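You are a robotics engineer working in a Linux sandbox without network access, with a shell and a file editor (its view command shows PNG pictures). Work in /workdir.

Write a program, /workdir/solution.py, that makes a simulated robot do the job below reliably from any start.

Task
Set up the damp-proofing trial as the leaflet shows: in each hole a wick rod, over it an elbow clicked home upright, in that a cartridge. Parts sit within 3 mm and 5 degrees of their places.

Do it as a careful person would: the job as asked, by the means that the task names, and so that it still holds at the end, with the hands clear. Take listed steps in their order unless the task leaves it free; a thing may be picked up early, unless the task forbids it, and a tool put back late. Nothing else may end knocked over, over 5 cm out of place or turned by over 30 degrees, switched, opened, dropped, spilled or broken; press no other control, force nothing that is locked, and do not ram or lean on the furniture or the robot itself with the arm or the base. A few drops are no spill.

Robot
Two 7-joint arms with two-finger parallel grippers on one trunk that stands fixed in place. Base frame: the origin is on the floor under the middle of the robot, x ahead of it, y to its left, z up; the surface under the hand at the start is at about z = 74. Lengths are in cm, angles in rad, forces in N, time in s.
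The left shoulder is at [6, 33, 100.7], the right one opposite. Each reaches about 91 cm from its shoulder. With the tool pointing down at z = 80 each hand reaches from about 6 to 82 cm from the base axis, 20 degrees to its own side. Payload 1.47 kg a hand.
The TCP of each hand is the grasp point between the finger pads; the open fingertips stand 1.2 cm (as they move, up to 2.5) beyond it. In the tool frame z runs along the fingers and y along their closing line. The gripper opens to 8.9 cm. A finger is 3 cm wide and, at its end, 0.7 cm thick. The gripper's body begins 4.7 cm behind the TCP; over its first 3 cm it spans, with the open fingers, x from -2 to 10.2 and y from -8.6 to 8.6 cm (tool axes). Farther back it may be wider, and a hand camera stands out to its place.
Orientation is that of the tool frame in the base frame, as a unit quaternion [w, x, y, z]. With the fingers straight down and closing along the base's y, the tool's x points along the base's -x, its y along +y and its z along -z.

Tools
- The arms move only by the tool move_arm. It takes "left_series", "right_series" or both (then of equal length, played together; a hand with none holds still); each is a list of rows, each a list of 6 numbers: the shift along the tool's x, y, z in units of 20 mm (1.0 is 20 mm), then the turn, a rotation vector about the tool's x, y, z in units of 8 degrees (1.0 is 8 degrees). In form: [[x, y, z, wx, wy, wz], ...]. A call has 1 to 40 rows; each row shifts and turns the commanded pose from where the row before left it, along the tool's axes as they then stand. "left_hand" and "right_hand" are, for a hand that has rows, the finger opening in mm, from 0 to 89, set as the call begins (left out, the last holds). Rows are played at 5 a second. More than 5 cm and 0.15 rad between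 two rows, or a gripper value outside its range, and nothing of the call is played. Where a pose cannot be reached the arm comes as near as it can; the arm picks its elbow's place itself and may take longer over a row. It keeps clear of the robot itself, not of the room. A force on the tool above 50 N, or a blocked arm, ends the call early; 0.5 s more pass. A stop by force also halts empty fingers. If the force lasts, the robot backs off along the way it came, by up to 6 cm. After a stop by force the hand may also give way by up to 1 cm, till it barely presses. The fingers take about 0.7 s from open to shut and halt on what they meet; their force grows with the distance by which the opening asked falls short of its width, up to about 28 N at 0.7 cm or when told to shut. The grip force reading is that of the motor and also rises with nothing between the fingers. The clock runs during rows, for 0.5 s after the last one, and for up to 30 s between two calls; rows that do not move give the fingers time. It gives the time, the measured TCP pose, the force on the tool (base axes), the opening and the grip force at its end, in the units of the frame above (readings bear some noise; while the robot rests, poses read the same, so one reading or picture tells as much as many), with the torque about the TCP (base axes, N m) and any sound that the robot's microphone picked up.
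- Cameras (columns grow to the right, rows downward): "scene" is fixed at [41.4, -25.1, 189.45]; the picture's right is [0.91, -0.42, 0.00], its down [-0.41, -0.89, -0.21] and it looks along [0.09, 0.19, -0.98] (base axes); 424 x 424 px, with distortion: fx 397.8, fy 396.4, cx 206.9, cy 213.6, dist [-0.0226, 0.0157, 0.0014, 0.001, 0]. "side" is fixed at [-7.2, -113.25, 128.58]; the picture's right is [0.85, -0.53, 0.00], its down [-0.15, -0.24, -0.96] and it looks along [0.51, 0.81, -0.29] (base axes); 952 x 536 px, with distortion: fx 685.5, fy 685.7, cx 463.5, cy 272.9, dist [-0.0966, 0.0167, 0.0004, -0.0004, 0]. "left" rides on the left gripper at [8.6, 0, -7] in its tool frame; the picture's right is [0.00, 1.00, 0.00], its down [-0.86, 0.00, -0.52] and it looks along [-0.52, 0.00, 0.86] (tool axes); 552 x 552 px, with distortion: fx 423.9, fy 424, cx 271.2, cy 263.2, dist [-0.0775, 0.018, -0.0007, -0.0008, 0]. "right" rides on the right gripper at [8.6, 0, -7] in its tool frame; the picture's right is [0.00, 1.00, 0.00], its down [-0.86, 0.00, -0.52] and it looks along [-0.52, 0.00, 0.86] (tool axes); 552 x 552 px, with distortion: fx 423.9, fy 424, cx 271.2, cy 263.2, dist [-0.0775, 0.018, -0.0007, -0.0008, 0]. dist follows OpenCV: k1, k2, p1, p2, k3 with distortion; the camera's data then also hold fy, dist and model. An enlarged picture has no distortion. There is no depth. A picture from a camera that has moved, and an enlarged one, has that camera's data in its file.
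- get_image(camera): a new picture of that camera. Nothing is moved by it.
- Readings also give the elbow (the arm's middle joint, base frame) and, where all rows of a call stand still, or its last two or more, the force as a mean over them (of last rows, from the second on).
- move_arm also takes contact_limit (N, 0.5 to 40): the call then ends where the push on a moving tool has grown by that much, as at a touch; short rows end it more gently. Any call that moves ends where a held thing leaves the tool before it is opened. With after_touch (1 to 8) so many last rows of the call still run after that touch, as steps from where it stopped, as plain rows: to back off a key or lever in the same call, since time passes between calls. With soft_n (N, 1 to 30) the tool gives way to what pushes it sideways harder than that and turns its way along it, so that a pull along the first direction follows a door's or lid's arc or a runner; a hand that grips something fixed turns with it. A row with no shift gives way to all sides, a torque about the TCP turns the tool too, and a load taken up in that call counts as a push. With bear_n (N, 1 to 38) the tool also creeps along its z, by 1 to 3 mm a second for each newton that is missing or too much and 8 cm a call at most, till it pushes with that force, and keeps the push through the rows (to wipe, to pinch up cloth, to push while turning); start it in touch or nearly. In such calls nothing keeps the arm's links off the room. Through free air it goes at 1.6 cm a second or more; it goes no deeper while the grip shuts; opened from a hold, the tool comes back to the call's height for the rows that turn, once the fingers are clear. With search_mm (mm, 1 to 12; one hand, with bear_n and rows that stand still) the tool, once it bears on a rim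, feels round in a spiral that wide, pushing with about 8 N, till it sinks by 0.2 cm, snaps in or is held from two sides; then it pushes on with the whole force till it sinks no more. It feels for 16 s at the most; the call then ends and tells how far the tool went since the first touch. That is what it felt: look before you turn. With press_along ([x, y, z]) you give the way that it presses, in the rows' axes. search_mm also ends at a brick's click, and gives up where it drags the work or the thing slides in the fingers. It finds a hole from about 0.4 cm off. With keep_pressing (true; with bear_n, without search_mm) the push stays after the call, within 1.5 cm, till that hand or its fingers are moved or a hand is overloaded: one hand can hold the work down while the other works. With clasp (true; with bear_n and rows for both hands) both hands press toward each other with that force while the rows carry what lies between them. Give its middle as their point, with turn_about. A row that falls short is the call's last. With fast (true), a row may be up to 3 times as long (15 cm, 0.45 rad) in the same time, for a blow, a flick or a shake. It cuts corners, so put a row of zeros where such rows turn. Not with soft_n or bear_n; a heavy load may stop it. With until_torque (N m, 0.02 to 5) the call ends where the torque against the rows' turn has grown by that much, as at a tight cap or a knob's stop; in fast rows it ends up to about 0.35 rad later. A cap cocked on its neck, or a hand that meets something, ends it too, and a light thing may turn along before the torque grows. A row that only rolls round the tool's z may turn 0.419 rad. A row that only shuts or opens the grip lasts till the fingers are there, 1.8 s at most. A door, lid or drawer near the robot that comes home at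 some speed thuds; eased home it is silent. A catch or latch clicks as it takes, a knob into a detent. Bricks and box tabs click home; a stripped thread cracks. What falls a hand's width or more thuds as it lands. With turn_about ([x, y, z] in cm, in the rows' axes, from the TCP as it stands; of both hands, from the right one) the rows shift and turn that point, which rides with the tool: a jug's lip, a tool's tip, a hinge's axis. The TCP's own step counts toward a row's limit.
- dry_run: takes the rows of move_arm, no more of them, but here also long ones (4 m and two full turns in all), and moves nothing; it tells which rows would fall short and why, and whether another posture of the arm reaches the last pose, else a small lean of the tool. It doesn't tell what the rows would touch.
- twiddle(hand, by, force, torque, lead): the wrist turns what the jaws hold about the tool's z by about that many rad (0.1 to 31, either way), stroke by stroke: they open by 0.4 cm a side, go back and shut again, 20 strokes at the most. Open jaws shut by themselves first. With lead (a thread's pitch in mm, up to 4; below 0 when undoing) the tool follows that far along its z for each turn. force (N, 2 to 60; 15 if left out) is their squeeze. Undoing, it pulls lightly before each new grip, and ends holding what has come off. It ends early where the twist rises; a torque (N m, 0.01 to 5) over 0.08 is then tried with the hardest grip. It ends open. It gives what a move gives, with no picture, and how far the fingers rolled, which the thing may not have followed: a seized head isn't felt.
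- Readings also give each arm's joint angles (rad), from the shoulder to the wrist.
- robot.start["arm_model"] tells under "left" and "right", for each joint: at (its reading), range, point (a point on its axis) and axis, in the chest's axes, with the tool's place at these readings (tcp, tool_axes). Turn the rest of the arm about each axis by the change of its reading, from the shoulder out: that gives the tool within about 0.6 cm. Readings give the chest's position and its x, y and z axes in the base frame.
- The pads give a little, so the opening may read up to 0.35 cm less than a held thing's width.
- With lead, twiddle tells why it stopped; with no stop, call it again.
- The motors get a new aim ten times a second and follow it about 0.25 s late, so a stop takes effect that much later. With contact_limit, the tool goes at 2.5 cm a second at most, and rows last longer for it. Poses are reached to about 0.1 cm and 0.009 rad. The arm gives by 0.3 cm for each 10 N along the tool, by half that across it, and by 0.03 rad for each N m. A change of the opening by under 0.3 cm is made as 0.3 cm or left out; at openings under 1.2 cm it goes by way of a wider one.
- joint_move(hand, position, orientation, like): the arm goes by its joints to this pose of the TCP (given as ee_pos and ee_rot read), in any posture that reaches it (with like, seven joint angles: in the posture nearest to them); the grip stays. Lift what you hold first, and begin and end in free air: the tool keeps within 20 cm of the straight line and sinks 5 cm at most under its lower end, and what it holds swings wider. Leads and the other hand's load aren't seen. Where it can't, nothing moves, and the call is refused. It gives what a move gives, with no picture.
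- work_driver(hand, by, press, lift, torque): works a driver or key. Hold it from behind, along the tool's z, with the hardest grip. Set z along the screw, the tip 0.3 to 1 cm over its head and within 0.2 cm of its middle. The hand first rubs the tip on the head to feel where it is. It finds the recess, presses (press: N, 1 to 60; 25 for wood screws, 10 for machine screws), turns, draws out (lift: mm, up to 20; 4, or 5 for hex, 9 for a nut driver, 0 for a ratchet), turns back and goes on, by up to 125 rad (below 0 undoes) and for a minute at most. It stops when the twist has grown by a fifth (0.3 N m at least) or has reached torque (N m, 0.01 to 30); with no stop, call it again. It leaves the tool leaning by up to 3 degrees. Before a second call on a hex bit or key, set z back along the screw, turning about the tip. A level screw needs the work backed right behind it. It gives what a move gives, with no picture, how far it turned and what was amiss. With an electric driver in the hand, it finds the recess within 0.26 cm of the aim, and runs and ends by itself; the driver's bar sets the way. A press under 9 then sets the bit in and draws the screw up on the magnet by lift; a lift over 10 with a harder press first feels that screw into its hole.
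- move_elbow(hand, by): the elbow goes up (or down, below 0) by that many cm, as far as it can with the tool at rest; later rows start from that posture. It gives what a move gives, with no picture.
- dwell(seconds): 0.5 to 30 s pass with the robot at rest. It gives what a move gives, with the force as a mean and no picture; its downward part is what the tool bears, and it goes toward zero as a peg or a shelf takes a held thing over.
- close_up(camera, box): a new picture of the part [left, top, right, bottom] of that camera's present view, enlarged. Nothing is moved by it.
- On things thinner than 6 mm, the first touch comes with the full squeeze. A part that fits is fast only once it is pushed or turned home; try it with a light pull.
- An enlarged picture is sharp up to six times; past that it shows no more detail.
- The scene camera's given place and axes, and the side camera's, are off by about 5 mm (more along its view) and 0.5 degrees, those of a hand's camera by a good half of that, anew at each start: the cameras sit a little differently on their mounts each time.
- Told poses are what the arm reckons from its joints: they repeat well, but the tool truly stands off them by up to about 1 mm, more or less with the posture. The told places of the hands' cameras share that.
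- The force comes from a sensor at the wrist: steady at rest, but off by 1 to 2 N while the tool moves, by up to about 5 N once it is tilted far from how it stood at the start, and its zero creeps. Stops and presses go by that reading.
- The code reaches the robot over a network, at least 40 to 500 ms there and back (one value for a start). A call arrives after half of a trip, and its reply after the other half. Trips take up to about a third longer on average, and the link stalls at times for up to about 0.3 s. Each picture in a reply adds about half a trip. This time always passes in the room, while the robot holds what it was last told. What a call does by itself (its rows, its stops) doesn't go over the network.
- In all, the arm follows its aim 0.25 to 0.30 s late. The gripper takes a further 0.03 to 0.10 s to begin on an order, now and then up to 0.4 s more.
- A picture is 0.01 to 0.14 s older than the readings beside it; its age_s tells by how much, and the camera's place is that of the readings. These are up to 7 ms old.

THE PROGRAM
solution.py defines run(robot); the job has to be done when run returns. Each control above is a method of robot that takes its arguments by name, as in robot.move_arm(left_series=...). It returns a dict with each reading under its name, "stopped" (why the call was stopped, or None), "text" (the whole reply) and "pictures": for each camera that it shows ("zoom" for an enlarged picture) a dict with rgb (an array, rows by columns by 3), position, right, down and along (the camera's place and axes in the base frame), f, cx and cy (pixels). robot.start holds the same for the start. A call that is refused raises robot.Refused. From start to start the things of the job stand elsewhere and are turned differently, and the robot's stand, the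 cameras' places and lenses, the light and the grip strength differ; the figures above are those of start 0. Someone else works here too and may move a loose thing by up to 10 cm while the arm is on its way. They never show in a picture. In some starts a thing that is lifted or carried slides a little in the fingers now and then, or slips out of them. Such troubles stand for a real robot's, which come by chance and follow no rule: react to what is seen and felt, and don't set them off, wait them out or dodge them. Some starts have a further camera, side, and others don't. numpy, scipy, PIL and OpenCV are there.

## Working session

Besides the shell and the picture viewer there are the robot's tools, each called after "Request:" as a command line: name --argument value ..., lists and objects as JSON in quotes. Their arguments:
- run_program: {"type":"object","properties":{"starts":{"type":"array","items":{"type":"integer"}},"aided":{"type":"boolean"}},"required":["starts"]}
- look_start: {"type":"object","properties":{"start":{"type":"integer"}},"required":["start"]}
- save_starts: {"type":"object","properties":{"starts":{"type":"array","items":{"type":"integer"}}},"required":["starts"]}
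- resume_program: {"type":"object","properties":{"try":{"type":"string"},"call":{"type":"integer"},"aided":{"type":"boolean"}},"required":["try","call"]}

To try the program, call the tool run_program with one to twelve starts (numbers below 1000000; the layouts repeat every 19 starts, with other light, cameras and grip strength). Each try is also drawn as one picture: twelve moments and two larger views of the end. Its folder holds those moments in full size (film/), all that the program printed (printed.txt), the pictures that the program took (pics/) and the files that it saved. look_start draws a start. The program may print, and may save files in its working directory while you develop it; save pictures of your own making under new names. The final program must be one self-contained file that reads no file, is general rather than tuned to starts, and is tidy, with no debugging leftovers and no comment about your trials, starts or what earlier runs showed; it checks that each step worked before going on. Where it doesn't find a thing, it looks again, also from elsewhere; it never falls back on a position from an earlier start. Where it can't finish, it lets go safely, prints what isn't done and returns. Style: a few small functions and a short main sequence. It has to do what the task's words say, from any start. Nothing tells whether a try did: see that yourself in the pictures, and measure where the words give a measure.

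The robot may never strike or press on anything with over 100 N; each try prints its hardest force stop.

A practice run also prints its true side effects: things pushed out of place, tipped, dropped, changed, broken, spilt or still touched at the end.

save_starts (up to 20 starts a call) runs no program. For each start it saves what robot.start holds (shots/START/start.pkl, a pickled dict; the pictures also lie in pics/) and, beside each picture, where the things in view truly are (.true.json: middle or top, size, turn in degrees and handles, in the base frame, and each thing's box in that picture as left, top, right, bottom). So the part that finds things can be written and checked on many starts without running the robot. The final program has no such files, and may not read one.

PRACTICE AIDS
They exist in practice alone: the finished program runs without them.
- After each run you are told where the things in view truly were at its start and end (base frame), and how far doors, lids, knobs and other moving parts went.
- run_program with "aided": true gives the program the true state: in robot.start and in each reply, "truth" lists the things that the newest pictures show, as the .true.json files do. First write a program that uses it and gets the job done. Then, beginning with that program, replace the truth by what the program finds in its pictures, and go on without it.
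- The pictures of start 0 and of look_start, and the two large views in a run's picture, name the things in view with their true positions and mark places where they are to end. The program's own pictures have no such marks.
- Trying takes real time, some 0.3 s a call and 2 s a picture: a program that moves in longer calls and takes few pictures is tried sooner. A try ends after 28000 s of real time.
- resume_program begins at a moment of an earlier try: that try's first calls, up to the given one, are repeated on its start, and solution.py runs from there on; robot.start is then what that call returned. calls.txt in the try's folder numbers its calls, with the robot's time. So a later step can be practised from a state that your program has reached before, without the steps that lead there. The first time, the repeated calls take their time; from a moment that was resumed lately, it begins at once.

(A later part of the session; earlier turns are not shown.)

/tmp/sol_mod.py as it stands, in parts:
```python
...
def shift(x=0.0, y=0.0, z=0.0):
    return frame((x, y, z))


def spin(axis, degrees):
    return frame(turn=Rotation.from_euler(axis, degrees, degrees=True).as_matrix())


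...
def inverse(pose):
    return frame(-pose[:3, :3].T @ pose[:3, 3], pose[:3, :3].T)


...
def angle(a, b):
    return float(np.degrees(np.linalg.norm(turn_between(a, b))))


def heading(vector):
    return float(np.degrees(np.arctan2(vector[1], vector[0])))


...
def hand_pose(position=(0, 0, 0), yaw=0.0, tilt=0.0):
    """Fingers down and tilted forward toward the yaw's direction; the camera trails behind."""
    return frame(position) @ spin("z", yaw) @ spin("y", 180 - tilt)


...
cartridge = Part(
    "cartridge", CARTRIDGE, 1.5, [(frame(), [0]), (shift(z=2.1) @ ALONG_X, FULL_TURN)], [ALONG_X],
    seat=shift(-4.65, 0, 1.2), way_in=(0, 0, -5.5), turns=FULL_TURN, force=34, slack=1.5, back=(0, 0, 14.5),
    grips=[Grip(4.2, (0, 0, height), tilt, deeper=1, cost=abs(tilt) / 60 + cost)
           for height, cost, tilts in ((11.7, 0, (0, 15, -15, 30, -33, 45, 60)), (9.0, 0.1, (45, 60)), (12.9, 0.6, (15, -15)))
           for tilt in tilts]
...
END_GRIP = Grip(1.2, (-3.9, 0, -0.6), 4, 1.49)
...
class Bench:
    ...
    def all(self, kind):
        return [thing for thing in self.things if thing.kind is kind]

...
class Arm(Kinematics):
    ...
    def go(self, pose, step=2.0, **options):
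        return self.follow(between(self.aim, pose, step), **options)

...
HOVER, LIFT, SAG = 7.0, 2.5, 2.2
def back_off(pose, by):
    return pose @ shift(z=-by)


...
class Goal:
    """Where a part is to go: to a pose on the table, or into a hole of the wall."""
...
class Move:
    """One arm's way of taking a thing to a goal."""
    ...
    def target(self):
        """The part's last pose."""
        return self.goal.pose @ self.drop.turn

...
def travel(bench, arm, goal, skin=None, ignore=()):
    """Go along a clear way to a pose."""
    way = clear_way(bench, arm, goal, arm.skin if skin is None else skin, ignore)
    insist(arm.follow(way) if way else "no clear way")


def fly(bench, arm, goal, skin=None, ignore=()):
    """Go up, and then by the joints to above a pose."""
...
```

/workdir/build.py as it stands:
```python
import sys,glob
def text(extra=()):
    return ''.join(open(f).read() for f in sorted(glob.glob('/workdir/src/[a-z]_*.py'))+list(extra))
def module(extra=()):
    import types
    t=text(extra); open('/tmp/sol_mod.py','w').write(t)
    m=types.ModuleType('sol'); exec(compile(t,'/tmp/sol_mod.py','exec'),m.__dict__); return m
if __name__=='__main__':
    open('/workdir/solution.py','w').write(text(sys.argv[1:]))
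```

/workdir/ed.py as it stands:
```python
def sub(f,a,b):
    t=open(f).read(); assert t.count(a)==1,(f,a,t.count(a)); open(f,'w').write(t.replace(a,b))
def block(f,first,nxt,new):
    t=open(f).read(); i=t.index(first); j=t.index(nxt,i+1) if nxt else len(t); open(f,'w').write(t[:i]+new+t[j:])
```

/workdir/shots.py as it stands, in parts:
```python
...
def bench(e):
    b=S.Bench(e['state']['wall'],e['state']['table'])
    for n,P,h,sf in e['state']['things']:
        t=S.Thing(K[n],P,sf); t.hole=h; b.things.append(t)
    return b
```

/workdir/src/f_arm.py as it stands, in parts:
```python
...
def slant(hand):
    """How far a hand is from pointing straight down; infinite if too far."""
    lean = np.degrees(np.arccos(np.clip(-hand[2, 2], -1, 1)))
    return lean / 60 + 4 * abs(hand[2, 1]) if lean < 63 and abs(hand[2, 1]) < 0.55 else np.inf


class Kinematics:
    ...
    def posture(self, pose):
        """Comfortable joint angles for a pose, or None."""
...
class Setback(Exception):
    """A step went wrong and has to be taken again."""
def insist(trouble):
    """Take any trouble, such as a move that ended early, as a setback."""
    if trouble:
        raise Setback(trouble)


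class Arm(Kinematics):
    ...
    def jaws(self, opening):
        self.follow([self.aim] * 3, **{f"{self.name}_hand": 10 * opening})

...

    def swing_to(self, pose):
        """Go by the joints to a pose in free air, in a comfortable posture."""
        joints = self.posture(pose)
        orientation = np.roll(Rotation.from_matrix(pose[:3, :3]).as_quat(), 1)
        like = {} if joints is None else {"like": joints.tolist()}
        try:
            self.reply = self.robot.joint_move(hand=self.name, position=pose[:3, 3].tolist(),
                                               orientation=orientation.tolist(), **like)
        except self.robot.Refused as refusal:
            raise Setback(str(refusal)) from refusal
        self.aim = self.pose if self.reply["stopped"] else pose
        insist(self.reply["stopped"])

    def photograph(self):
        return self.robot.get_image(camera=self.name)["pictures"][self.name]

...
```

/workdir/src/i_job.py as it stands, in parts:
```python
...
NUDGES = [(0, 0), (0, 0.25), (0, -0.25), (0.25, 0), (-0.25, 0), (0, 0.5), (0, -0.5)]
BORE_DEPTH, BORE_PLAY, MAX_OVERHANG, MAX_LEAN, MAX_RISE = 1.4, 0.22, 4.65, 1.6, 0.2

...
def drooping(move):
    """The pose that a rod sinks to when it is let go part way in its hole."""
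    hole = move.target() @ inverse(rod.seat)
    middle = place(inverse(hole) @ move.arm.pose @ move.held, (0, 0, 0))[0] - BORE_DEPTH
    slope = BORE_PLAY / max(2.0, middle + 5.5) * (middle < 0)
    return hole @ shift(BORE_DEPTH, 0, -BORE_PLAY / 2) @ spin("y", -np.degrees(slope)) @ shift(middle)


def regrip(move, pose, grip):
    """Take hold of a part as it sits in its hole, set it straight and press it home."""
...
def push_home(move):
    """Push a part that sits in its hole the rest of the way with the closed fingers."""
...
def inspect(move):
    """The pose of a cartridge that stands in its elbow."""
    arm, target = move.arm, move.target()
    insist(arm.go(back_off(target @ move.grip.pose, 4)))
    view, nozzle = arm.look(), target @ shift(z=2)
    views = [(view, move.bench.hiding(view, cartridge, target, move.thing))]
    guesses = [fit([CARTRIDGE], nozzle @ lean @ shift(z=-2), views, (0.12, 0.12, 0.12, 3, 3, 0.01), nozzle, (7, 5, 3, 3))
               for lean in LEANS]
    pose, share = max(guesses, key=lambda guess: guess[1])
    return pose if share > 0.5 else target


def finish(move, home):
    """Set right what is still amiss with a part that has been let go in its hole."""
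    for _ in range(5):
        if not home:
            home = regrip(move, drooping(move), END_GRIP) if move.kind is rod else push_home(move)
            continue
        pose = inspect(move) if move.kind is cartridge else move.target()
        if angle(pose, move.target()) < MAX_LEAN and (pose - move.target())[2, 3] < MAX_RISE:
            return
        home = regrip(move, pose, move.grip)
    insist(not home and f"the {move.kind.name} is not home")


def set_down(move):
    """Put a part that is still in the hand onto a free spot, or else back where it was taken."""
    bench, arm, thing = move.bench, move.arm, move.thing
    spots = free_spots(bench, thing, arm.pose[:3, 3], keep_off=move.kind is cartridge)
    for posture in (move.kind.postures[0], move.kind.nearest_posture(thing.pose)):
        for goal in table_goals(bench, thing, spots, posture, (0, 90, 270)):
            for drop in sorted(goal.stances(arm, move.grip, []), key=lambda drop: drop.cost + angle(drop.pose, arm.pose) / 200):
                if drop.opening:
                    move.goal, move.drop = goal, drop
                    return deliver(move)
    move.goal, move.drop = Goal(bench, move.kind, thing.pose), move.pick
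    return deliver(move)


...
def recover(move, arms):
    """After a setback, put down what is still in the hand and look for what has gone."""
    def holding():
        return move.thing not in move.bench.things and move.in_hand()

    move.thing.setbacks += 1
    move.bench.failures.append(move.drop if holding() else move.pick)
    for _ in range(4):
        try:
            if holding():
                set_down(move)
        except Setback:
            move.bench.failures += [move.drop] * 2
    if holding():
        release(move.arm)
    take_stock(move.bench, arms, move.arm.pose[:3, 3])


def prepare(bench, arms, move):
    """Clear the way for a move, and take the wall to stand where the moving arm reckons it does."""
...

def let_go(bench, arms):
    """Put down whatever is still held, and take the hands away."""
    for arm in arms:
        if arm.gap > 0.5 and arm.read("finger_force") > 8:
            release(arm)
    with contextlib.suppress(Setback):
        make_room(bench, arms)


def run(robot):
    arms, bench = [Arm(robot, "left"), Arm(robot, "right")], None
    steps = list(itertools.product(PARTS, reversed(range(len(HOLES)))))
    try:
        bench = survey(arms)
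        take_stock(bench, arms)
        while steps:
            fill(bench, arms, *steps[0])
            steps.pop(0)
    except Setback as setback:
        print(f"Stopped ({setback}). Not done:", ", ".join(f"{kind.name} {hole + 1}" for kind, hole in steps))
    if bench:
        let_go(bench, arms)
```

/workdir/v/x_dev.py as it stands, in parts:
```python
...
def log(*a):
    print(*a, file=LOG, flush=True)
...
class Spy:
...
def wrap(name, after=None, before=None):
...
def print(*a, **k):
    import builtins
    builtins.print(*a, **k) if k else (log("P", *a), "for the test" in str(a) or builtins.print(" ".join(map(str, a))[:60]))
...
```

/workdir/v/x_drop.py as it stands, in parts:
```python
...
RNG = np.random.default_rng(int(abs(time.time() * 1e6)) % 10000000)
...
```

```bash
cd /workdir && python3 - <<'E'
from ed import *
f='src/f_arm.py'
sub(f,'''    def swing_to(self, pose):
        """Go by the joints to a pose in free air, in a comfortable posture."""''','''    def swing_to(self, pose, may_detour=True):
        """Go by the joints to a pose in free air, in a comfortable posture; a swing too wide is made in two."""''')
sub(f,'''        except self.robot.Refused as refusal:
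            raise Setback(str(refusal)) from refusal
''','''        except self.robot.Refused as refusal:
            insist(not may_detour and f"refused: {refusal}")
            height = max(108, pose[2, 3], self.aim[2, 3])
            self.swing_to(hand_pose((36, 22 * self.side, height), heading(pose[:3, 1]) - 90), False)
            self.swing_to(pose, False)
            return
''')
f='src/i_job.py'
sub(f,'1.4, 0.22, 4.65, 1.6, 0.2','1.4, 0.22, 4.65, 1.25, 0.13')
sub(f,'''    pose, share = max(guesses, key=lambda guess: guess[1])
    return pose if share > 0.5 else target
''','''    pose, share = max(guesses, key=lambda guess: guess[1])
    move.thing.doubtful = share < 0.5 or slant(arm.pose) > 0.65
    return pose if share > 0.5 else target
''')
block(f,'def finish(move, home):','def set_down(move):','''def finish(move, home):
    """Set right what is still amiss with a part that has been let go in its hole."""
    pushes = 0
    for _ in range(6):
        if not home:
            home = regrip(move, drooping(move), END_GRIP) if move.kind is rod else push_home(move)
            continue
        pose = inspect(move) if move.kind is cartridge else move.target()
        if angle(pose, move.target()) > MAX_LEAN:
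            home = regrip(move, pose, move.grip)
        elif (pose - move.target())[2, 3] > MAX_RISE * (1 + pushes):
            home, pushes = push_home(move), pushes + 1
        else:
            return
    insist(not home and f"the {move.kind.name} is not home")


''')
sub(f,'''    move.thing.setbacks += 1
''','''    for thing in move.bench.all(cartridge):
        thing.doubtful |= thing.hole is not None
    move.thing.setbacks += 1
''')
sub(f,'''def let_go(bench, arms):''','''def review(bench, arms, thing):
    """Look again, from above, at a seated cartridge that was not seen well or may have been struck, and set it right."""
    goal = Goal(bench, cartridge, hole=thing.hole)
    stances = [stance for arm in arms for grip in cartridge.grips[:3] for stance in goal.stances(arm, grip, [])]
    stances.sort(key=lambda stance: stance.cost + 0.3 * stance.arm.resting + angle(stance.pose, stance.arm.pose) / 400)
    for stance in itertools.islice((stance for stance in stances if stance.opening), 0, 9, 3):
        move, hover = Move(thing, goal, stance, stance, 0), back_off(stance.pose, HOVER)
        with contextlib.suppress(Setback):
            prepare(bench, arms, move)
            fly(bench, move.arm, hover)
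            move.arm.jaws(stance.opening)
            travel(bench, move.arm, hover)
            finish(move, True)
            if not thing.doubtful:
                return
    print(f"Cartridge {thing.hole + 1} could not be checked.")


def let_go(bench, arms):''')
sub(f,'''            steps.pop(0)
''','''            steps.pop(0)
        for thing in [thing for thing in bench.all(cartridge) if thing.doubtful and thing.hole is not None]:
            review(bench, arms, thing)
''')
E
cat ed.py; cat v/x_drop.py; cat src/b_shapes.py; sed -n 1,60p src/c_view.py
```

```text
def sub(f,a,b):
    t=open(f).read(); assert t.count(a)==1,(f,a,t.count(a)); open(f,'w').write(t.replace(a,b))
def block(f,first,nxt,new):
    t=open(f).read(); i=t.index(first); j=t.index(nxt,i+1) if nxt else len(t); open(f,'w').write(t[:i]+new+t[j:])


# ======== drop test
RNG = np.random.default_rng(int(abs(time.time() * 1e6)) % 10000000)
LEFT = {"wick rod": 2, "elbow": 2, "cartridge": 3}
_carry = carry
def carry(move):
    G["drop"] = move.kind.name if LEFT[move.kind.name] and RNG.random() < (0.3 if move.kind is cartridge and move.goal.hole is None else 0.45) else None
    try:
        return _carry(move)
    finally:
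        G["drop"] = None
_follow = Arm.follow
def follow(self, way, **o):
    P = G.get("drop")
    if P is not None and len(way) > 6:
        G["drop"] = None; LEFT[P] -= 1
        k = int(RNG.integers(2, len(way) - 1))
        _follow(self, way[:k]); self.jaws(min(8.9, self.gap + 1.2)); self.jaws(0)
        log("> DROP at", self.pose[:3, 3])
        return "dropped for the test"
    return _follow(self, way, **o)
Arm.follow = follow
_fill, SKIP = fill, set()
def fill(bench, arms, kind, hole):
    if hole in SKIP: return
    elbow.force = 9 if hole == 2 else 34
    try:
        _fill(bench, arms, kind, hole)
    except Setback as e:
        SKIP.add(hole); print("SKIP", kind.name, hole, e); log("> skip at shot", len(SHOTS)); let_go(bench, arms)


# ---------------------------------------------------------------- shapes

class Solid:
    """A convex piece of a shape: its corners, and the box or cylinder that wraps them."""

    def __init__(self, pose, corners, half, radius, colour):
        self.pose, self.half, self.radius, self.colour = pose, np.array(half), radius, colour
        self.corners = place(pose, corners)

    def gap(self, points):
        """Distance of points from the solid, below zero inside it."""
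        beyond = np.abs(place(inverse(self.pose), points)) - self.half
        across = np.hypot(*np.maximum(beyond[:, :2], 0).T) + np.minimum(beyond[:, :2].max(1), 0) - self.radius
        outside = np.hypot(np.maximum(across, 0), np.maximum(beyond[:, 2], 0))
        return outside + np.minimum(np.maximum(across, beyond[:, 2]), 0)

    def skin(self, step):
        """Points spread over the surface."""
        spans = [np.linspace(-h, h, int(np.ceil(2 * h / step)) + 1) for h in self.half]
        if self.radius:
            local = [(*(self.radius * way), z) for way in circle(8) for z in spans[2]]
        else:
            local = [p for p in itertools.product(*spans) if np.any(np.abs(p) >= self.half)]
        return place(self.pose, local)


def gaps(shape, pose, points):
    """Distance of each point from a shape."""
    local = place(inverse(pose), points)
    return np.min([solid.gap(local) for solid in shape], 0)


def circle(count):
    turns = np.linspace(0, 2 * np.pi, count, endpoint=False)
    return np.c_[np.cos(turns), np.sin(turns)]


def box(xs, ys, zs, colour=None):
    spans = np.array([xs, ys, zs], float)
    half = np.abs(spans[:, 1] - spans[:, 0]) / 2
    return Solid(frame(spans.mean(1)), half * list(itertools.product((-1, 1), repeat=3)), half, 0, colour)


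def drum(pose, profile, colour):
    """A turned solid about the pose's z; the profile lists heights with their radii."""
    low, high = profile[0][0], profile[-1][0]
    corners = [(*(radius * way), z - (low + high) / 2) for z, radius in profile for way in circle(40)]
    radius = max(radius for _, radius in profile)
    return Solid(pose @ shift(z=(low + high) / 2), corners, (0, 0, (high - low) / 2), radius, colour)


ALONG_X = spin("y", 90)
ROD = [drum(ALONG_X, [(-5.7, 0.46), (-5.52, 0.6), (5.52, 0.6), (5.7, 0.46)], "pale")]
ELBOW = [box((-1.355, 4.65), (-1.17, 1.17), (-1.16, 1.16), "blue"),
         drum(frame(), [(1.16, 1.36), (3.91, 1.36)], "blue"),
         drum(ALONG_X, [(4.65, 1.02), (5.78, 1.02), (5.93, 0.87)], "blue")]
CARTRIDGE = [drum(frame(), [(3.3, 1.1), (4.28, 2.1), (14.24, 2.1), (14.47, 1.93)], "label"),
             drum(frame(), [(0, 0.72), (0.4, 1.03), (3.3, 1.03)], "red")]
REST = [box((-4, 4), (-11.5, 11.5), (0, 0.7), "tan"),
        box((-3.9, -2.9), (-11.5, 11.5), (0.7, 1.7), "tan"),
        box((2.9, 3.9), (-11.5, 11.5), (0.7, 1.7), "tan")]
RACK, RACK_FLOOR = [box((-16.5, 16.5), (-3, 3), (0, 2.8), "tan")], 0.35

TABLE_Z = 74.0
WALL = [box((0.1, 10.3), (-27.62, 27.62), (0, 14), "red")]
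LEAFLET_STAND = [box((23, 50), (-25, 25), (0, 13)), box((26, 50), (-23, 23), (13, 24)), box((32, 50), (-23, 23), (24, 42))]
HOLES = [shift(0, y, 7) for y in (-20, -10, 0, 10, 20)]
MOUTHS = [[drum(hole @ shift(0.19, 0, 0.09) @ spin("y", 85.5), [(0, 1.09), (0.01, 1.09)], "dark")] for hole in HOLES]


def fingers(gap, layers):
    """Both fingers, from layers of half width, span outward from the pad and span back from the tip."""
    tip = fingertip(gap)
    return [box((-half, half), (side * (gap / 2 + inner), side * (gap / 2 + outer)), (tip - far, tip - near), "dark")
            for side in (-1, 1) for half, inner, outer, near, far in layers]


def fingertip(gap):
    """How far the fingertips stand beyond the TCP."""
    return np.sqrt(5.5 ** 2 - (gap / 2 - 0.9) ** 2) - 3.11


PADS = [(1.405, -0.02, 0.165, 0.07, 4.1), (1.49, 0.165, 0.765, 0, 4.2), (0.95, 0.5, 1.27, 1.09, 4.2)]
LINKS = [(1.7, 0, 1.9, 3.5, 8), (1.7, 0, 3.5, 4.3, 8), (1.2, 0, 5.1, 5.2, 10)]
PALM = [box((-2.1, 2.1), (-5.5, 5.5), (-7.9, -4.7)), box((-6.4, 4.2), (-6, 6), (-22, -7.9)),
        box((7.3, 10.5), (-1.6, 1.6), (-10, -5.9)), box((2, 9), (-1.2, 1.2), (-13.5, -8.8))]


@functools.lru_cache(None)
def hand_skin(gap):
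    """Points all over the gripper at this opening."""
    return np.vstack([solid.skin(1.0) for solid in fingers(gap, PADS)]
                     + [solid.skin(2.2) for solid in fingers(gap, LINKS) + PALM])


# ---------------------------------------------------------------- pictures

def ramp(values, low, high):
    return np.clip((values - low) / (high - low), 0, 1)


def tones(rgb):
    """Red against green, blue against green, and lightness, all as logarithms."""
    logs = np.log(cv2.GaussianBlur(rgb.astype(np.float32), (0, 0), 0.9) + 8)
    return logs[..., 0] - logs[..., 1], logs[..., 2] - logs[..., 1], logs[..., 1]


def colour_cast(pictures):
    """How a camera tints things, judged by the teal table top."""
    warm, cool, light = tones(np.vstack([picture["rgb"] for picture in pictures]))
    teal = (warm < np.percentile(warm, 15) + 0.06) & (cool < 0.22) & (light > 3.9)
    return np.median(warm[teal]) + 0.2, np.median(cool[teal]) - 0.02


def colour_maps(rgb, cast):
    """For each colour, how well every pixel has it."""
    warm, cool, light = tones(rgb)
    warm, cool = warm - cast[0], cool - cast[1]
    blue, red = ramp(cool, 0.14, 0.28), ramp(warm, 0.2, 0.32)
    teal = ramp(-warm, 0.06, 0.13) * (1 - blue)
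    lit = light[(teal > 0.5) & (light > 3.7)]
    light = light - np.percentile(lit if lit.size > 3000 else light, 65)
    wood = ramp(-cool, 0.12, 0.22) * ramp(light, -0.6, -0.3) * (1 - red)
    grey = (1 - np.maximum(teal, blue)) * ramp(cool, -0.22, -0.12) * (1 - ramp(warm, 0.08, 0.16))
    pale, grey = grey * ramp(light, -0.3, 0.3), grey * ramp(light, -0.6, -0.3)
    return {"blue": blue, "red": red, "teal": teal, "wood": wood, "tan": ramp(-cool, 0.08, 0.18),
            "dark": -1.5 * light, "pale": pale, "grey": grey, "label": np.maximum(grey, blue)}


def camera_pose(picture):
    return frame(picture["position"], np.transpose([picture["right"], picture["down"], picture["along"]]))


class View:
    """A picture without distortion, sorted by colour, with the place it was taken from."""

    def __init__(self, picture, pose, cast):
        self.pose = pose
        self.lens = np.array([[picture["f"], 0, picture["cx"]],
                              [0, picture.get("fy", picture["f"]), picture["cy"]], [0, 0, 1]])
        rgb = cv2.undistort(picture["rgb"], self.lens, np.array(picture.get("dist", np.zeros(5)), float))
        self.rgb = cv2.GaussianBlur(rgb.astype(np.float32), (0, 0), 0.7)
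        self.colours = colour_maps(rgb, cast)
        self.hidden, self.sizes, self.blockers = np.zeros(rgb.shape[:2], bool), None, None

    def project(self, points):
        local = place(inverse(self.pose), points) @ self.lens.T
        return local[..., :2] / np.maximum(local[..., 2:], 0.5)

    def spot(self, pixel, height):
        """Where the ray through a pixel meets a level plane."""
        ray = self.pose[:3, :3] @ np.linalg.solve(self.lens, (*pixel, 1))
        return self.pose[:3, 3] + ray * (height - self.pose[2, 3]) / min(ray[2], -0.05)
```

```bash
cd /workdir && grep "^! finish" runs/019_start*/log.txt runs/02*_start*/log.txt | cut -c1-150; cat > v/x_lean.py <<'E'


# ======== lean and refusal test
_finish = finish
def finish(move, home):
    _finish(move, home)
    if move.kind is cartridge and move.goal.hole in (4, 3, 1) and not hasattr(move.thing, "bent") and slant(move.drop.pose) < 0.65:
        move.thing.bent = True
        arm, tg = move.arm, move.target()
        arm.go(tg @ move.grip.pose, 1.0); arm.jaws(0)
        pivot = tg @ shift(z=1.5) @ spin("z", RNG.uniform(0, 360))
        arm.go(pivot @ spin("x", 3.5) @ inverse(pivot) @ arm.aim, 0.3); arm.jaws(move.drop.opening)
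        arm.go(back_off(arm.aim, 4)); move.thing.doubtful = True
        log("> BENT", move.goal.hole)
wrap("review", None, lambda b, a, t: log("== review", t.hole))
_getattr = Spy.__getattr__
def __getattr__(self, name):
    if name == "joint_move" and RNG.random() < 0.06 and G["n"] > G.get("refused", -9) + 3:
        G["refused"] = G["n"]
        def refuse(**k):
            log("> FAKE REFUSAL"); raise self.Refused("for the test")
        return refuse
    return _getattr(self, name)
Spy.__getattr__ = __getattr__
E
python3 build.py v/x_dev.py v/x_drop.py v/x_lean.py && python3 -c "import solution"; rm -f log.txt
```

```text
runs/021_start17/log.txt:! finish: the wick rod has fallen out
```

Request:
run_program --starts '[4,5,9,11,12,14,15,16]' --aided true

```text
start 4: the program ran to its end; ended at 1274 s after 794 calls; force stops 0; side effects: none; picture: runs/028_start4/film.png
truly, at the start (base frame, cm): wick rod middle [46.4, 22.3, 76.0], turned -88.0 degrees; fluid cartridge middle [76.2, -36.7, 81.2], turned -133.0 degrees; wick rod middle [46.5, 17.8, 76.0], turned -88.0 degrees; fluid cartridge middle [56.3, -38.9, 81.2], turned -24.0 degrees; wick rod middle [46.7, 13.5, 76.0], turned -88.0 degrees; fluid cartridge middle [60.3, 1.0, 81.2], turned 35.0 degrees; wick rod middle [46.8, 9.0, 76.0], turned -88.0 degrees; fluid cartridge middle [51.6, -13.1, 81.2], turned 24.0 degrees; wick rod middle [47.0, 4.5, 76.0], turned -88.0 degrees; fluid cartridge middle [60.0, -12.2, 81.2], turned 69.0 degrees; feed elbow middle [46.0, 49.3, 76.5], turned -61.0 degrees; feed elbow middle [58.1, 29.1, 76.5], turned -53.0 degrees; feed elbow middle [48.0, 38.0, 76.5], turned -83.0 degrees; feed elbow middle [63.4, 49.4, 76.5], turned -61.0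 degrees; feed elbow middle [63.5, 41.5, 76.5], turned -98.0 degrees
truly, at the end (base frame, cm): wick rod middle [68.7, -12.0, 80.9], turned -90.0 degrees; fluid cartridge middle [61.3, 18.0, 89.5], turned -88.0 degrees; wick rod middle [68.8, -2.0, 80.9], turned -90.0 degrees; fluid cartridge middle [61.3, 8.0, 89.5], turned 20.0 degrees; wick rod middle [68.8, 8.0, 80.9], turned -90.0 degrees; fluid cartridge middle [61.4, 28.0, 89.5], turned 46.0 degrees; wick rod middle [68.8, 18.0, 80.9], turned -89.0 degrees; fluid cartridge middle [61.3, -2.0, 89.5], turned 28.0 degrees; wick rod middle [68.8, 28.0, 80.9], turned -90.0 degrees; fluid cartridge middle [61.3, -12.0, 89.5], turned 66.0 degrees; feed elbow middle [63.5, 18.0, 82.3], turned -90.0 degrees; feed elbow middle [63.5, 28.0, 82.3], turned -90.0 degrees; feed elbow middle [63.5, -2.0, 82.3], turned -90.0 degrees; feed elbow middle [63.5, 8.0, 82.3], turned -90.0 degrees; feed elbow middle [63.5, -12.0, 82.3], turned -90.0 degrees
Setback: no room at the elbow

start 5: the program ran to its end; ended at 1427 s after 821 calls; force stops 0; side effects: none; picture: runs/028_start5/film.png
truly, at the start (base frame, cm): wick rod middle [42.4, 27.0, 76.0], turned -100.0 degrees; fluid cartridge middle [39.0, -10.1, 81.2], turned 49.0 degrees; wick rod middle [41.6, 22.6, 76.0], turned -100.0 degrees; fluid cartridge middle [63.9, -36.7, 81.2], turned -156.0 degrees; wick rod middle [40.9, 18.3, 76.0], turned -100.0 degrees; fluid cartridge middle [67.2, -21.9, 81.2], turned 86.0 degrees; wick rod middle [40.1, 13.9, 76.0], turned -100.0 degrees; fluid cartridge middle [47.3, -42.7, 81.2], turned -12.0 degrees; wick rod middle [39.3, 9.4, 76.0], turned -100.0 degrees; fluid cartridge middle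 [48.7, -2.6, 81.2], turned -80.0 degrees; feed elbow middle [47.5, 52.8, 76.5], turned -95.0 degrees; feed elbow middle [37.3, 42.0, 76.5], turned -90.0 degrees; feed elbow middle [38.4, 36.6, 76.5], turned -101.0 degrees; feed elbow middle [58.6, 42.3, 76.5], turned -117.0 degrees; feed elbow middle [49.3, 37.3, 76.5], turned -105.0 degrees; wick rest middle [40.9, 18.2, 74.9], turned -100.0 degrees
truly, at the end (base frame, cm): wick rod middle [58.8, -2.0, 80.9], turned 90.0 degrees; fluid cartridge middle [51.3, -12.0, 89.5], turned 49.0 degrees; wick rod middle [58.8, 18.0, 80.9], turned 90.0 degrees; fluid cartridge middle [51.3, 17.9, 89.5], turned -111.0 degrees; wick rod middle [58.8, 28.0, 80.9], turned -90.0 degrees; fluid cartridge middle [51.3, 7.9, 89.5], turned 124.0 degrees; wick rod middle [58.8, 8.0, 80.9], turned -90.0 degrees; fluid cartridge middle [51.3, -2.1, 89.5], turned 33.0 degrees; wick rod middle [58.7, -12.0, 80.9], turned -90.0 degrees; fluid cartridge middle [51.2, 27.9, 89.5], turned -65.0 degrees; feed elbow middle [53.5, 18.0, 82.3], turned -90.0 degrees; feed elbow middle [53.5, -2.0, 82.3], turned -90.0 degrees; feed elbow middle [53.5, 28.0, 82.3], turned -90.0 degrees; feed elbow middle [53.5, -12.0, 82.3], turned -90.0 degrees; feed elbow middle [53.5, 8.0, 82.3], turned -90.0 degrees

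start 9: the program ran to its end; ended at 2206 s after 1014 calls; force stops 0; side effects: none; picture: runs/028_start9/film.png
truly, at the start (base frame, cm): wick rod middle [43.5, 33.3, 76.0], turned -101.0 degrees; fluid cartridge middle [59.5, -36.1, 81.2], turned 6.0 degrees; wick rod middle [42.7, 28.9, 76.0], turned -101.0 degrees; fluid cartridge middle [52.5, -5.1, 81.2], turned 9.0 degrees; wick rod middle [41.8, 24.6, 76.0], turned -101.0 degrees; fluid cartridge middle [46.5, -34.6, 81.2], turned 1.0 degrees; wick rod middle [41.0, 20.2, 76.0], turned -101.0 degrees; fluid cartridge middle [61.6, -17.5, 81.2], turned 31.0 degrees; wick rod middle [40.1, 15.8, 76.0], turned -101.0 degrees; fluid cartridge middle [41.5, -13.9, 81.2], turned 171.0 degrees; feed elbow middle [54.6, 54.3, 76.5], turned -98.0 degrees; feed elbow middle [43.5, 48.0, 76.5], turned -120.0 degrees; feed elbow middle [41.5, 40.7, 76.5], turned -72.0 degrees; feed elbow middle [63.0, 45.4, 76.5], turned -60.0 degrees; feed elbow middle [54.9, 37.8, 76.5], turned -100.0 degrees; wick rest middle [41.8, 24.6, 74.9], turned -101.0 degrees
truly, at the end (base frame, cm): wick rod middle [63.8, 33.0, 80.9], turned -90.0 degrees; fluid cartridge middle [56.3, 13.0, 89.5], turned 51.0 degrees; wick rod middle [63.8, 23.0, 80.9], turned 90.0 degrees; fluid cartridge middle [57.4, 28.4, 81.2], turned -99.0 degrees; wick rod middle [63.8, 13.0, 80.9], turned 90.0 degrees; fluid cartridge middle [56.3, 32.9, 89.6], turned 61.0 degrees; wick rod middle [63.8, 3.0, 80.9], turned -90.0 degrees; fluid cartridge middle [57.2, 17.0, 80.1], turned 149.0 degrees; wick rod middle [63.8, -7.0, 80.9], turned 90.0 degrees; fluid cartridge middle [56.3, 2.9, 89.5], turned 171.0 degrees; feed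 elbow middle [58.5, 3.0, 82.3], turned -90.0 degrees; feed elbow middle [58.5, 13.0, 82.3], turned -90.0 degrees; feed elbow middle [58.5, 23.0, 82.3], turned -90.0 degrees; feed elbow middle [58.5, -7.0, 82.3], turned -90.0 degrees; feed elbow middle [58.5, 33.0, 82.3], turned -90.0 degrees
SKIP cartridge 3 the cartridge is not home
SKIP cartridge 0 no cartridge can be taken

start 11: the program ran to its end; ended at 1701 s after 851 calls; force stops 0; side effects: feed cartridge1 was dropped, not set down; feed cartridge2 was dropped, not set down; picture: runs/028_start11/film.png
truly, at the start (base frame, cm): wick rod middle [24.7, 14.0, 76.0], turned -82.0 degrees; fluid cartridge middle [38.6, -9.3, 81.2], turned -104.0 degrees; wick rod middle [25.3, 9.6, 76.0], turned -82.0 degrees; fluid cartridge middle [46.8, -45.9, 81.2], turned -175.0 degrees; wick rod middle [25.9, 5.3, 76.0], turned -82.0 degrees; fluid cartridge middle [32.1, -46.3, 81.2], turned -40.0 degrees; wick rod middle [26.5, 0.8, 76.0], turned -82.0 degrees; fluid cartridge middle [63.8, -29.9, 81.2], turned 46.0 degrees; wick rod middle [27.2, -3.6, 76.0], turned -82.0 degrees; fluid cartridge middle [37.1, -23.0, 81.2], turned 143.0 degrees; feed elbow middle [37.0, 45.5, 76.5], turned -112.0 degrees; feed elbow middle [34.2, 39.2, 76.5], turned -78.0 degrees; feed elbow middle [27.1, 27.8, 76.5], turned -70.0 degrees; feed elbow middle [49.7, 36.2, 76.5], turned -73.0 degrees; feed elbow middle [40.1, 33.4, 76.5], turned -93.0 degrees; cartridge block middle [39.0, -38.0, 75.4], turned -90.0 degrees
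truly, at the end (base frame, cm): wick rod middle [48.8, -22.0, 80.9], turned 90.0 degrees; fluid cartridge middle [41.3, -12.0, 89.5], turned -103.0 degrees; wick rod middle [48.8, -2.0, 80.9], turned -90.0 degrees; fluid cartridge middle [41.4, -2.0, 89.5], turned -103.0 degrees; wick rod middle [48.8, -12.0, 80.9], turned -90.0 degrees; fluid cartridge middle [41.3, 8.0, 89.5], turned 10.0 degrees; wick rod middle [48.8, 18.0, 80.9], turned -90.0 degrees; fluid cartridge middle [41.3, 18.0, 89.5], turned 91.0 degrees; wick rod middle [48.8, 8.0, 80.9], turned -90.0 degrees; fluid cartridge middle [41.3, -22.0, 89.5], turned 143.0 degrees; feed elbow middle [43.5, -22.0, 82.3], turned -90.0 degrees; feed elbow middle [43.5, -12.0, 82.3], turned -90.0 degrees; feed elbow middle [43.5, 18.0, 82.3], turned -90.0 degrees; feed elbow middle [43.5, 8.0, 82.3], turned -90.0 degrees; feed elbow middle [43.5, -2.0, 82.3], turned -90.0 degrees; cartridge block middle [39.0, -38.0, 75.4], turned -90.0 degrees
Setback: no room at the elbow
Setback: the elbow is not where it was

start 12: the program ran to its end; ended at 1514 s after 875 calls; force stops 0; side effects: none; picture: runs/028_start12/film.png
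truly, at the start (base frame, cm): wick rod middle [34.8, 32.9, 76.0], turned -98.0 degrees; fluid cartridge middle [44.3, -9.1, 81.2], turned 163.0 degrees; wick rod middle [34.2, 28.5, 76.0], turned -98.0 degrees; fluid cartridge middle [30.0, -7.0, 81.2], turned 134.0 degrees; wick rod middle [33.6, 24.2, 76.0], turned -98.0 degrees; fluid cartridge middle [48.2, -33.5, 81.2], turned 112.0 degrees; wick rod middle [33.0, 19.7, 76.0], turned -98.0 degrees; fluid cartridge middle [32.0, -34.6, 81.2], turned -113.0 degrees; wick rod middle [32.4, 15.2, 76.0], turned -98.0 degrees; fluid cartridge middle [33.8, -15.9, 81.2], turned 20.0 degrees; feed elbow middle [35.7, 58.8, 76.5], turned -75.0 degrees; feed elbow middle [30.0, 50.0, 76.5], turned -97.0 degrees; feed elbow middle [31.5, 43.6, 76.5], turned -100.0 degrees; feed elbow middle [56.1, 53.6, 76.5], turned -123.0 degrees; feed elbow middle [41.4, 40.8, 76.5], turned -94.0 degrees; cartridge block middle [44.0, -23.0, 75.4], turned -90.0 degrees
truly, at the end (base frame, cm): wick rod middle [53.8, 33.0, 80.9], turned 90.0 degrees; fluid cartridge middle [46.3, 13.1, 89.5], turned 161.0 degrees; wick rod middle [53.8, 23.0, 80.9], turned 90.0 degrees; fluid cartridge middle [46.3, 33.1, 89.5], turned 155.0 degrees; wick rod middle [53.8, 13.0, 80.9], turned -90.0 degrees; fluid cartridge middle [46.3, -7.0, 89.5], turned 61.0 degrees; wick rod middle [53.8, -7.0, 80.9], turned -90.0 degrees; fluid cartridge middle [46.3, 23.0, 89.5], turned -53.0 degrees; wick rod middle [53.8, 3.0, 80.9], turned -90.0 degrees; fluid cartridge middle [44.1, 19.2, 76.1], turned 33.0 degrees; feed elbow middle [48.5, -7.0, 82.3], turned -90.0 degrees; feed elbow middle [48.5, 13.0, 82.3], turned -90.0 degrees; feed elbow middle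 [48.5, 23.0, 82.3], turned -90.0 degrees; feed elbow middle [48.5, 33.0, 82.3], turned -90.0 degrees; feed elbow middle [48.5, 3.0, 82.3], turned -90.0 degrees
Setback: no room at the wick rod
Setback: the cartridge is not where it was
SKIP cartridge 1 the cartridge is not home

start 14: the program ran to its end; ended at 1393 s after 847 calls; force stops 0; side effects: none; picture: runs/028_start14/film.png
truly, at the start (base frame, cm): wick rod middle [44.8, 18.9, 76.0], turned -83.0 degrees; fluid cartridge middle [44.4, -47.7, 81.2], turned -142.0 degrees; wick rod middle [45.3, 14.4, 76.0], turned -83.0 degrees; fluid cartridge middle [53.4, -24.1, 81.2], turned 71.0 degrees; wick rod middle [45.8, 10.1, 76.0], turned -83.0 degrees; fluid cartridge middle [70.7, -30.8, 81.2], turned -109.0 degrees; wick rod middle [46.4, 5.6, 76.0], turned -83.0 degrees; fluid cartridge middle [51.8, -9.3, 81.2], turned 76.0 degrees; wick rod middle [46.9, 1.2, 76.0], turned -83.0 degrees; fluid cartridge middle [46.0, -21.6, 81.2], turned -99.0 degrees; feed elbow middle [38.5, 40.1, 76.5], turned -105.0 degrees; feed elbow middle [35.8, 32.2, 76.5], turned -96.0 degrees; feed elbow middle [34.7, 24.6, 76.5], turned -64.0 degrees; feed elbow middle [51.1, 35.2, 76.5], turned -94.0 degrees; feed elbow middle [48.1, 25.8, 76.5], turned -101.0 degrees; wick rest middle [45.8, 10.0, 74.9], turned -83.0 degrees
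truly, at the end (base frame, cm): wick rod middle [58.8, -12.0, 80.9], turned -90.0 degrees; fluid cartridge middle [51.4, 8.0, 89.5], turned -82.0 degrees; wick rod middle [58.8, -22.0, 80.9], turned -90.0 degrees; fluid cartridge middle [51.3, -12.0, 89.5], turned 86.0 degrees; wick rod middle [58.7, 18.0, 80.9], turned -90.0 degrees; fluid cartridge middle [51.3, 18.0, 89.5], turned -42.0 degrees; wick rod middle [58.8, -2.0, 80.9], turned -90.0 degrees; fluid cartridge middle [51.2, -22.0, 89.5], turned 50.0 degrees; wick rod middle [58.8, 8.0, 80.9], turned -90.0 degrees; fluid cartridge middle [51.3, -1.9, 89.5], turned -80.0 degrees; feed elbow middle [53.5, 8.0, 82.3], turned -90.0 degrees; feed elbow middle [53.5, -12.0, 82.3], turned -90.0 degrees; feed elbow middle [53.5, -22.0, 82.3], turned -90.0 degrees; feed elbow middle [53.5, -2.0, 82.3], turned -90.0 degrees; feed elbow middle [53.5, 18.0, 82.3], turned -90.0 degrees
Setback: the elbow is not where it was

start 15: the program ran to its end; ended at 1535 s after 959 calls; force stops 0; side effects: none; picture: runs/028_start15/film.png
truly, at the start (base frame, cm): wick rod middle [39.6, 22.3, 76.0], turned -84.0 degrees; fluid cartridge middle [44.9, -13.5, 81.2], turned 114.0 degrees; wick rod middle [40.1, 17.8, 76.0], turned -84.0 degrees; fluid cartridge middle [65.3, -14.4, 81.2], turned 138.0 degrees; wick rod middle [40.6, 13.5, 76.0], turned -84.0 degrees; fluid cartridge middle [49.6, -46.0, 81.2], turned -85.0 degrees; wick rod middle [41.1, 9.0, 76.0], turned -84.0 degrees; fluid cartridge middle [32.6, -18.7, 81.2], turned 33.0 degrees; wick rod middle [41.5, 4.5, 76.0], turned -84.0 degrees; fluid cartridge middle [40.8, -45.3, 81.2], turned 43.0 degrees; feed elbow middle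 [37.3, 45.1, 76.5], turned -102.0 degrees; feed elbow middle [31.6, 36.6, 76.5], turned -87.0 degrees; feed elbow middle [32.0, 31.5, 76.5], turned -79.0 degrees; feed elbow middle [48.0, 42.1, 76.5], turned -68.0 degrees; feed elbow middle [49.2, 34.8, 76.5], turned -69.0 degrees; wick rest middle [40.6, 13.4, 74.9], turned -84.0 degrees
truly, at the end (base frame, cm): wick rod middle [53.8, -17.0, 80.9], turned -90.0 degrees; fluid cartridge middle [46.3, -17.0, 89.5], turned 99.0 degrees; wick rod middle [53.8, -7.0, 80.9], turned -90.0 degrees; fluid cartridge middle [46.3, 23.0, 89.5], turned -179.0 degrees; wick rod middle [53.8, 13.0, 80.9], turned -90.0 degrees; fluid cartridge middle [46.3, 3.0, 89.5], turned -29.0 degrees; wick rod middle [53.8, 23.0, 80.9], turned -90.0 degrees; fluid cartridge middle [46.3, -7.0, 89.5], turned 26.0 degrees; wick rod middle [53.8, 3.0, 80.9], turned -90.0 degrees; fluid cartridge middle [46.3, 13.0, 89.5], turned 118.0 degrees; feed elbow middle [48.5, 23.0, 82.3], turned -90.0 degrees; feed elbow middle [48.5, -17.0, 82.3], turned -90.0 degrees; feed elbow middle [48.5, -7.0, 82.3], turned -90.0 degrees; feed elbow middle [48.5, 3.0, 82.3], turned -90.0 degrees; feed elbow middle [48.5, 13.0, 82.3], turned -90.0 degrees
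Setback: stopped in row 8 (right hand): the held thing left 
Setback: stopped in row 8 (right hand): the held thing left 
Setback: the elbow is not where it was
Setback: stopped in row 6 (left hand): the held thing left t
Setback: stopped in row 12 (right hand): the held thing left

start 16: the program ran to its end; ended at 1455 s after 807 calls; force stops 0; side effects: none; picture: runs/028_start16/film.png
truly, at the start (base frame, cm): wick rod middle [38.6, 19.7, 76.0], turned -102.0 degrees; fluid cartridge middle [50.1, -17.5, 81.2], turned -179.0 degrees; wick rod middle [37.6, 15.3, 76.0], turned -102.0 degrees; fluid cartridge middle [46.8, -36.2, 81.2], turned -112.0 degrees; wick rod middle [36.7, 11.1, 76.0], turned -102.0 degrees; fluid cartridge middle [37.6, -16.5, 81.2], turned 157.0 degrees; wick rod middle [35.7, 6.7, 76.0], turned -102.0 degrees; fluid cartridge middle [49.6, -6.7, 81.2], turned -92.0 degrees; wick rod middle [34.8, 2.3, 76.0], turned -102.0 degrees; fluid cartridge middle [54.7, -37.8, 81.2], turned -103.0 degrees; feed elbow middle [37.6, 48.9, 76.5], turned -98.0 degrees; feed elbow middle [37.6, 28.4, 76.5], turned -84.0 degrees; feed elbow middle [48.9, 30.3, 76.5], turned -70.0 degrees; feed elbow middle [59.4, 41.4, 76.5], turned -67.0 degrees; feed elbow middle [44.4, 40.3, 76.5], turned -69.0 degrees; cartridge block middle [49.0, -28.0, 75.4], turned -90.0 degrees
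truly, at the end (base frame, cm): wick rod middle [58.8, -12.0, 80.9], turned -90.0 degrees; fluid cartridge middle [51.3, -2.1, 89.5], turned -148.0 degrees; wick rod middle [58.8, -2.0, 80.9], turned -90.0 degrees; fluid cartridge middle [51.3, 17.9, 89.5], turned -52.0 degrees; wick rod middle [58.8, 8.0, 80.9], turned -90.0 degrees; fluid cartridge middle [51.2, -12.1, 89.5], turned 155.0 degrees; wick rod middle [58.8, 18.0, 80.9], turned -90.0 degrees; fluid cartridge middle [51.3, 27.9, 89.5], turned -53.0 degrees; wick rod middle [58.8, 28.0, 80.9], turned -90.0 degrees; fluid cartridge middle [51.2, 8.0, 89.5], turned -58.0 degrees; feed elbow middle [53.5, -2.0, 82.3], turned -90.0 degrees; feed elbow middle [53.5, 18.0, 82.3], turned -90.0 degrees; feed elbow middle [53.5, 28.0, 82.3], turned -90.0 degrees; feed elbow middle [53.5, -12.0, 82.3], turned -90.0 degrees; feed elbow middle [53.5, 8.0, 82.3], turned -90.0 degrees
```

```bash
cd /workdir; for s in 9 12; do n=$(grep -n "^! finish" runs/028_start$s/log.txt | head -1 | cut -d: -f1); b=$(head -$n runs/028_start$s/log.txt | grep -n "^==" | tail -1 | cut -d: -f1); sed -n "${b},${n}p" runs/028_start$s/log.txt | sed -E 's/ j3,7 \[[^]]*\]//; s/ T \[[^]]*\]//; s/nd\): the force on.*/TOUCH/; s/ +/ /g; s/\[ /[/g; s/ \]/]/g' | cut -c1-190 | head -34; echo; done
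```

```text
== t1298 real 1036 right cartridge at [61.55 -17.46 81.24] -> 3 grip 4 [-120. -33. -0.] [-120. -33. 0.] open 6.2 6.2
 #615 t1306 r J [59.27 -21.31 104.44] [-119.8 -32.9 -0.] F [-1.7 0.1 -0.3] g 8.88 
 #616 t1308 r 3 [59.29 -21.34 104.34] [-119.9 -32.9 -0.] F [-1.8 0.8 -0.3] g 6.21 
 #617 shot 97 check_pick
> pick est-true [0.09 0.13 0.05] axis [0. 0. 1.] true [61.6, -17.5, 81.2] yaw 31.0 tilt 0 ft [74.0, 88.5]
 #619 t1312 r 10 [59.44 -21.29 92.53] [-119.9 -32.9 -0.] F [-1.6 0.6 -0.3] g 6.21 
 #620 shot 98 check_pick
> pick est-true [0.11 0.07 0.05] axis [0. 0. 1.] true [61.6, -17.5, 81.2] yaw 31.0 tilt 0 ft [74.0, 88.5]
 #621 t1314 r 1 [59.74 -20.86 91.69] [-120. -32.9 -0.] F [-1.4 0.7 -0.3] g 6.21 
 #622 t1318 r 6 [61.42 -18. 86.7] [-119.9 -32.9 -0.] F [-1.7 0.7 0.1] g 6.21 
 #623 t1319 r 3 [61.4 -18.02 86.71] [-119.9 -32.9 -0.] F [-1.7 0.6 0.1] g 4.13 
 #624 t1321 r 5 [61.33 -17.99 89.18] [-119.9 -32.9 -0.] F [-1.8 0.9 -2.2] g 4.13 
 #626 t1328 r 28 [54.21 23.25 100.58] [-118.8 -31.9 -1.8] F [-22.7 -1.7 3.3] g 4.16 
 #627 shot 99 gauge_grip
> grip shift [-0.66 0.07 -0.62] turn [0.2 -15.19 0.3] SLID est-true [-0.02 0.03 -0.06] axis [0.17 0.23 0.96] true [54.0, 23.0, 95.3] yaw 31.0 tilt 16 ft [87.5, 103.0]
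 #628 t1332 r 3 [54.77 22.49 100.32] [-119.4 -47.7 -0.8] F [-13.2 -0.2 2.3] g 4.16 
 #629 t1333 r 2 [55.48 22.12 100.08] [-119.6 -48.1 0.2] F [-12.9 0.8 2.3] g 4.16 
 #630 t1337 r 14 [56.64 21.5 94.4] [-120.5 -48.7 1.5] F [-1.5 0.6 -1.5] g 4.16 heard: thud
 #631 t1338 r 2 [56.96 21.46 94.16] [-120.4 -48.4 0.8] F [-1.5 0.7 -1.8] g 4.16 
 #632 t1339 r 1 [56.59 21.46 93.99] [-120.3 -48.7 1.5] F [-1.7 0.6 -1.8] g 4.16 
> press left -0.44 False 
 #633 t1341 r 3 [56.61 21.48 94.01] [-120.4 -48.7 1.5] F [-1.6 0.9 0.] g 6.21 
 #634 t1345 r 4 [56.42 21.47 101.71] [-120.4 -48.7 1.5] F [-1.8 0.7 -0.1] g 6.21 
 #635 t1346 r 3 [57.18 22.53 101.7] [-120.4 -33.6 1.2] F [-1.4 0.5 -0.3] g 6.21 
 #636 t1348 r 1 [56.23 22.97 101.92] [-120.4 -32.8 0.2] F [-1.2 0.7 -0.2] g 6.21 
 #637 t1350 r 3 [56.24 22.96 101.9] [-120.4 -32.8 0.2] F [-1.3 0.8 -0.4] g 0.0 
 #638 t1352 r 7 [56.25 22.96 99.39] [-120.4 -32.8 0.2] F [-1.6 0.6 0.] g 0.0 
 #639 t1353 r 2 [56.27 22.99 99.12] [-120.4 -32.8 0.2] F [-1.5 0.5 -0.2] g 0.0 
 #640 t1355 r 2 [56.24 22.97 98.79] [-120.4 -32.8 0.2] F [-1.7 0.5 0.2] g 0.0 
 #641 t1356 r 1 [56.25 22.97 98.81] [-120.4 -32.8 0.2] F [-1.7 0.5 0.2] g 0.0 
> press left -0.61 False 
 #642 t1357 r 2 [56.25 22.99 101.99] [-120.4 -32.8 0.2] F [-1.5 0.9 -0.6] g 0.0 
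 #643 t1359 r 3 [56.26 22.97 101.94] [-120.4 -32.8 0.2] F [-1.6 0.8 -0.4] g 6.21 
> push False

== t1278 real 1072 right cartridge at [28.12 -47.07 76.1] -> 1 grip 5 [21.5 -45. 0.] [89.9 45. 0.1] open 6.2 6.2
 #715 t1282 r J [37.67 -43.36 104.45] [21.4 -45.1 -0.1] F [0.5 0. 0.2] g 8.87 
 #716 t1284 r 3 [37.76 -43.3 104.45] [21.4 -45.1 -0.1] F [0.7 -0.2 0.3] g 6.2 
 #717 shot 110 check_pick
> pick est-true [-3.8 -1.56 0.] axis [0.93 0.37 0.] true [31.8, -45.5, 76.1] yaw -68.0 tilt 90 ft [73.9, 78.3]
 #719 t1289 r 16 [37.51 -43.29 81.94] [21.3 -45.2 -0.1] F [0.5 -0.1 0.] g 6.2 
 #720 shot 111 check_pick
> pick est-true [-3.8 -1.56 0.] axis [0.93 0.37 0.] true [31.8, -45.5, 76.1] yaw -68.0 tilt 90 ft [73.9, 78.3]
 #721 t1291 r 2 [36.91 -43.57 81.21] [21.4 -45. -0.1] F [0.7 -0.1 0.2] g 6.2 
 #722 t1294 r 6 [32.94 -45.13 76.98] [21.3 -45.1 -0.1] F [0.6 0. 0.] g 6.2 
 #723 t1296 r 3 [32.94 -45.12 77.] [21.4 -45.2 -0.2] F [0.7 0. 0.2] g 4.15 
 #724 t1298 r 5 [32.92 -45.1 79.42] [21.4 -45. -0.1] F [0.3 0. -1.9] g 4.15 
 #726 t1305 r 32 [46.29 2.07 100.09] [89.9 44.9 0.2] F [0.5 0. -1.7] g 4.15 
 #727 shot 112 gauge_grip
> grip shift [-0.11 0.05 -0.07] turn [-0.08 -0.2 0.08] est-true [-0.08 -0.02 -4.03] axis [0.01 -0. 1.] true [46.3, 3.0, 98.9] yaw -2.0 tilt 180 ft [91.6, 106.2]
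 #728 t1308 r 1 [46.29 2.07 100.06] [89.8 44.9 0.2] F [0.3 0.1 -1.7] g 4.15 
 #729 t1311 r 14 [46.32 2.06 94.41] [89.9 44.8 0.3] F [0.5 0. -1.8] g 4.15 
 #730 t1312 r 2 [46.36 2.07 94.17] [89.8 44.9 0.2] F [0.7 0.3 -1.5] g 4.15 
 #731 t1313 r 1 [46.33 2.08 94.02] [89.9 44.9 0.2] F [0.7 0.2 -1.5] g 4.15 
> press left -0.45 False 
 #732 t1315 r 3 [46.31 2.01 94.03] [89.9 44.7 0.1] F [0.5 0.2 -0.2] g 6.2 
 #733 t1318 r 4 [46.35 1.98 101.68] [89.8 44.6 -0.] F [0.5 0.2 -0.2] g 6.2 
 #734 t1319 r 1 [46.2 2.32 101.67] [89.9 44.7 0.1] F [0.6 0.3 0.1] g 6.2 
 #735 t1320 r 1 [46.34 2.37 101.8] [89.7 45.3 0.] F [0.5 -0.1 0.1] g 6.2 
 #736 t1322 r 3 [46.35 2.35 101.96] [89.8 45.4 -0.1] F [0.1 0.1 2.6] g 1.67 
 #737 t1323 r 7 [46.41 2.33 102.11] [89.8 45.7 -0.2] F [0.3 -0.2 2.6] g 0.0 TOUCH
 #738 t1325 r 3 [46.42 2.38 102.11] [89.8 45.2 -0.3] F [0. -0.9 8.9] g 0.0 
 #739 t1326 r 3 [46.49 2.41 102.11] [89.8 45.3 -0.3] F [-0.8 -0.8 15.4] g 0.0 
 #740 t1327 r 3 [46.54 2.39 102.11] [89.7 45.6 -0.6] F [-1.2 -1.1 21.5] g 0.0 
 #741 t1329 r 3 [46.63 2.35 102.1] [90. 45.2 -0.4] F [-1.5 -1.3 28.1] g 0.0 
 #742 t1330 r 3 [46.62 2.3 102.09] [89.9 45.4 -0.3] F [-2. -1.3 34.1] g 0.0 
 #743 t1331 r 2 [46.68 2.31 102.09] [89.9 45.4 -0.1] F [-2.3 -1.1 38.1] g 0.0 
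 #744 t1332 r 2 [46.66 2.31 102.09] [89.9 45.5 -0.4] F [-2.5 -0.6 41.5] g 0.0 
 #745 t1333 r 2 [46.33 2.29 102.11] [90.1 45.1 0.1] F [0.6 0. 0.1] g 0.0 
```

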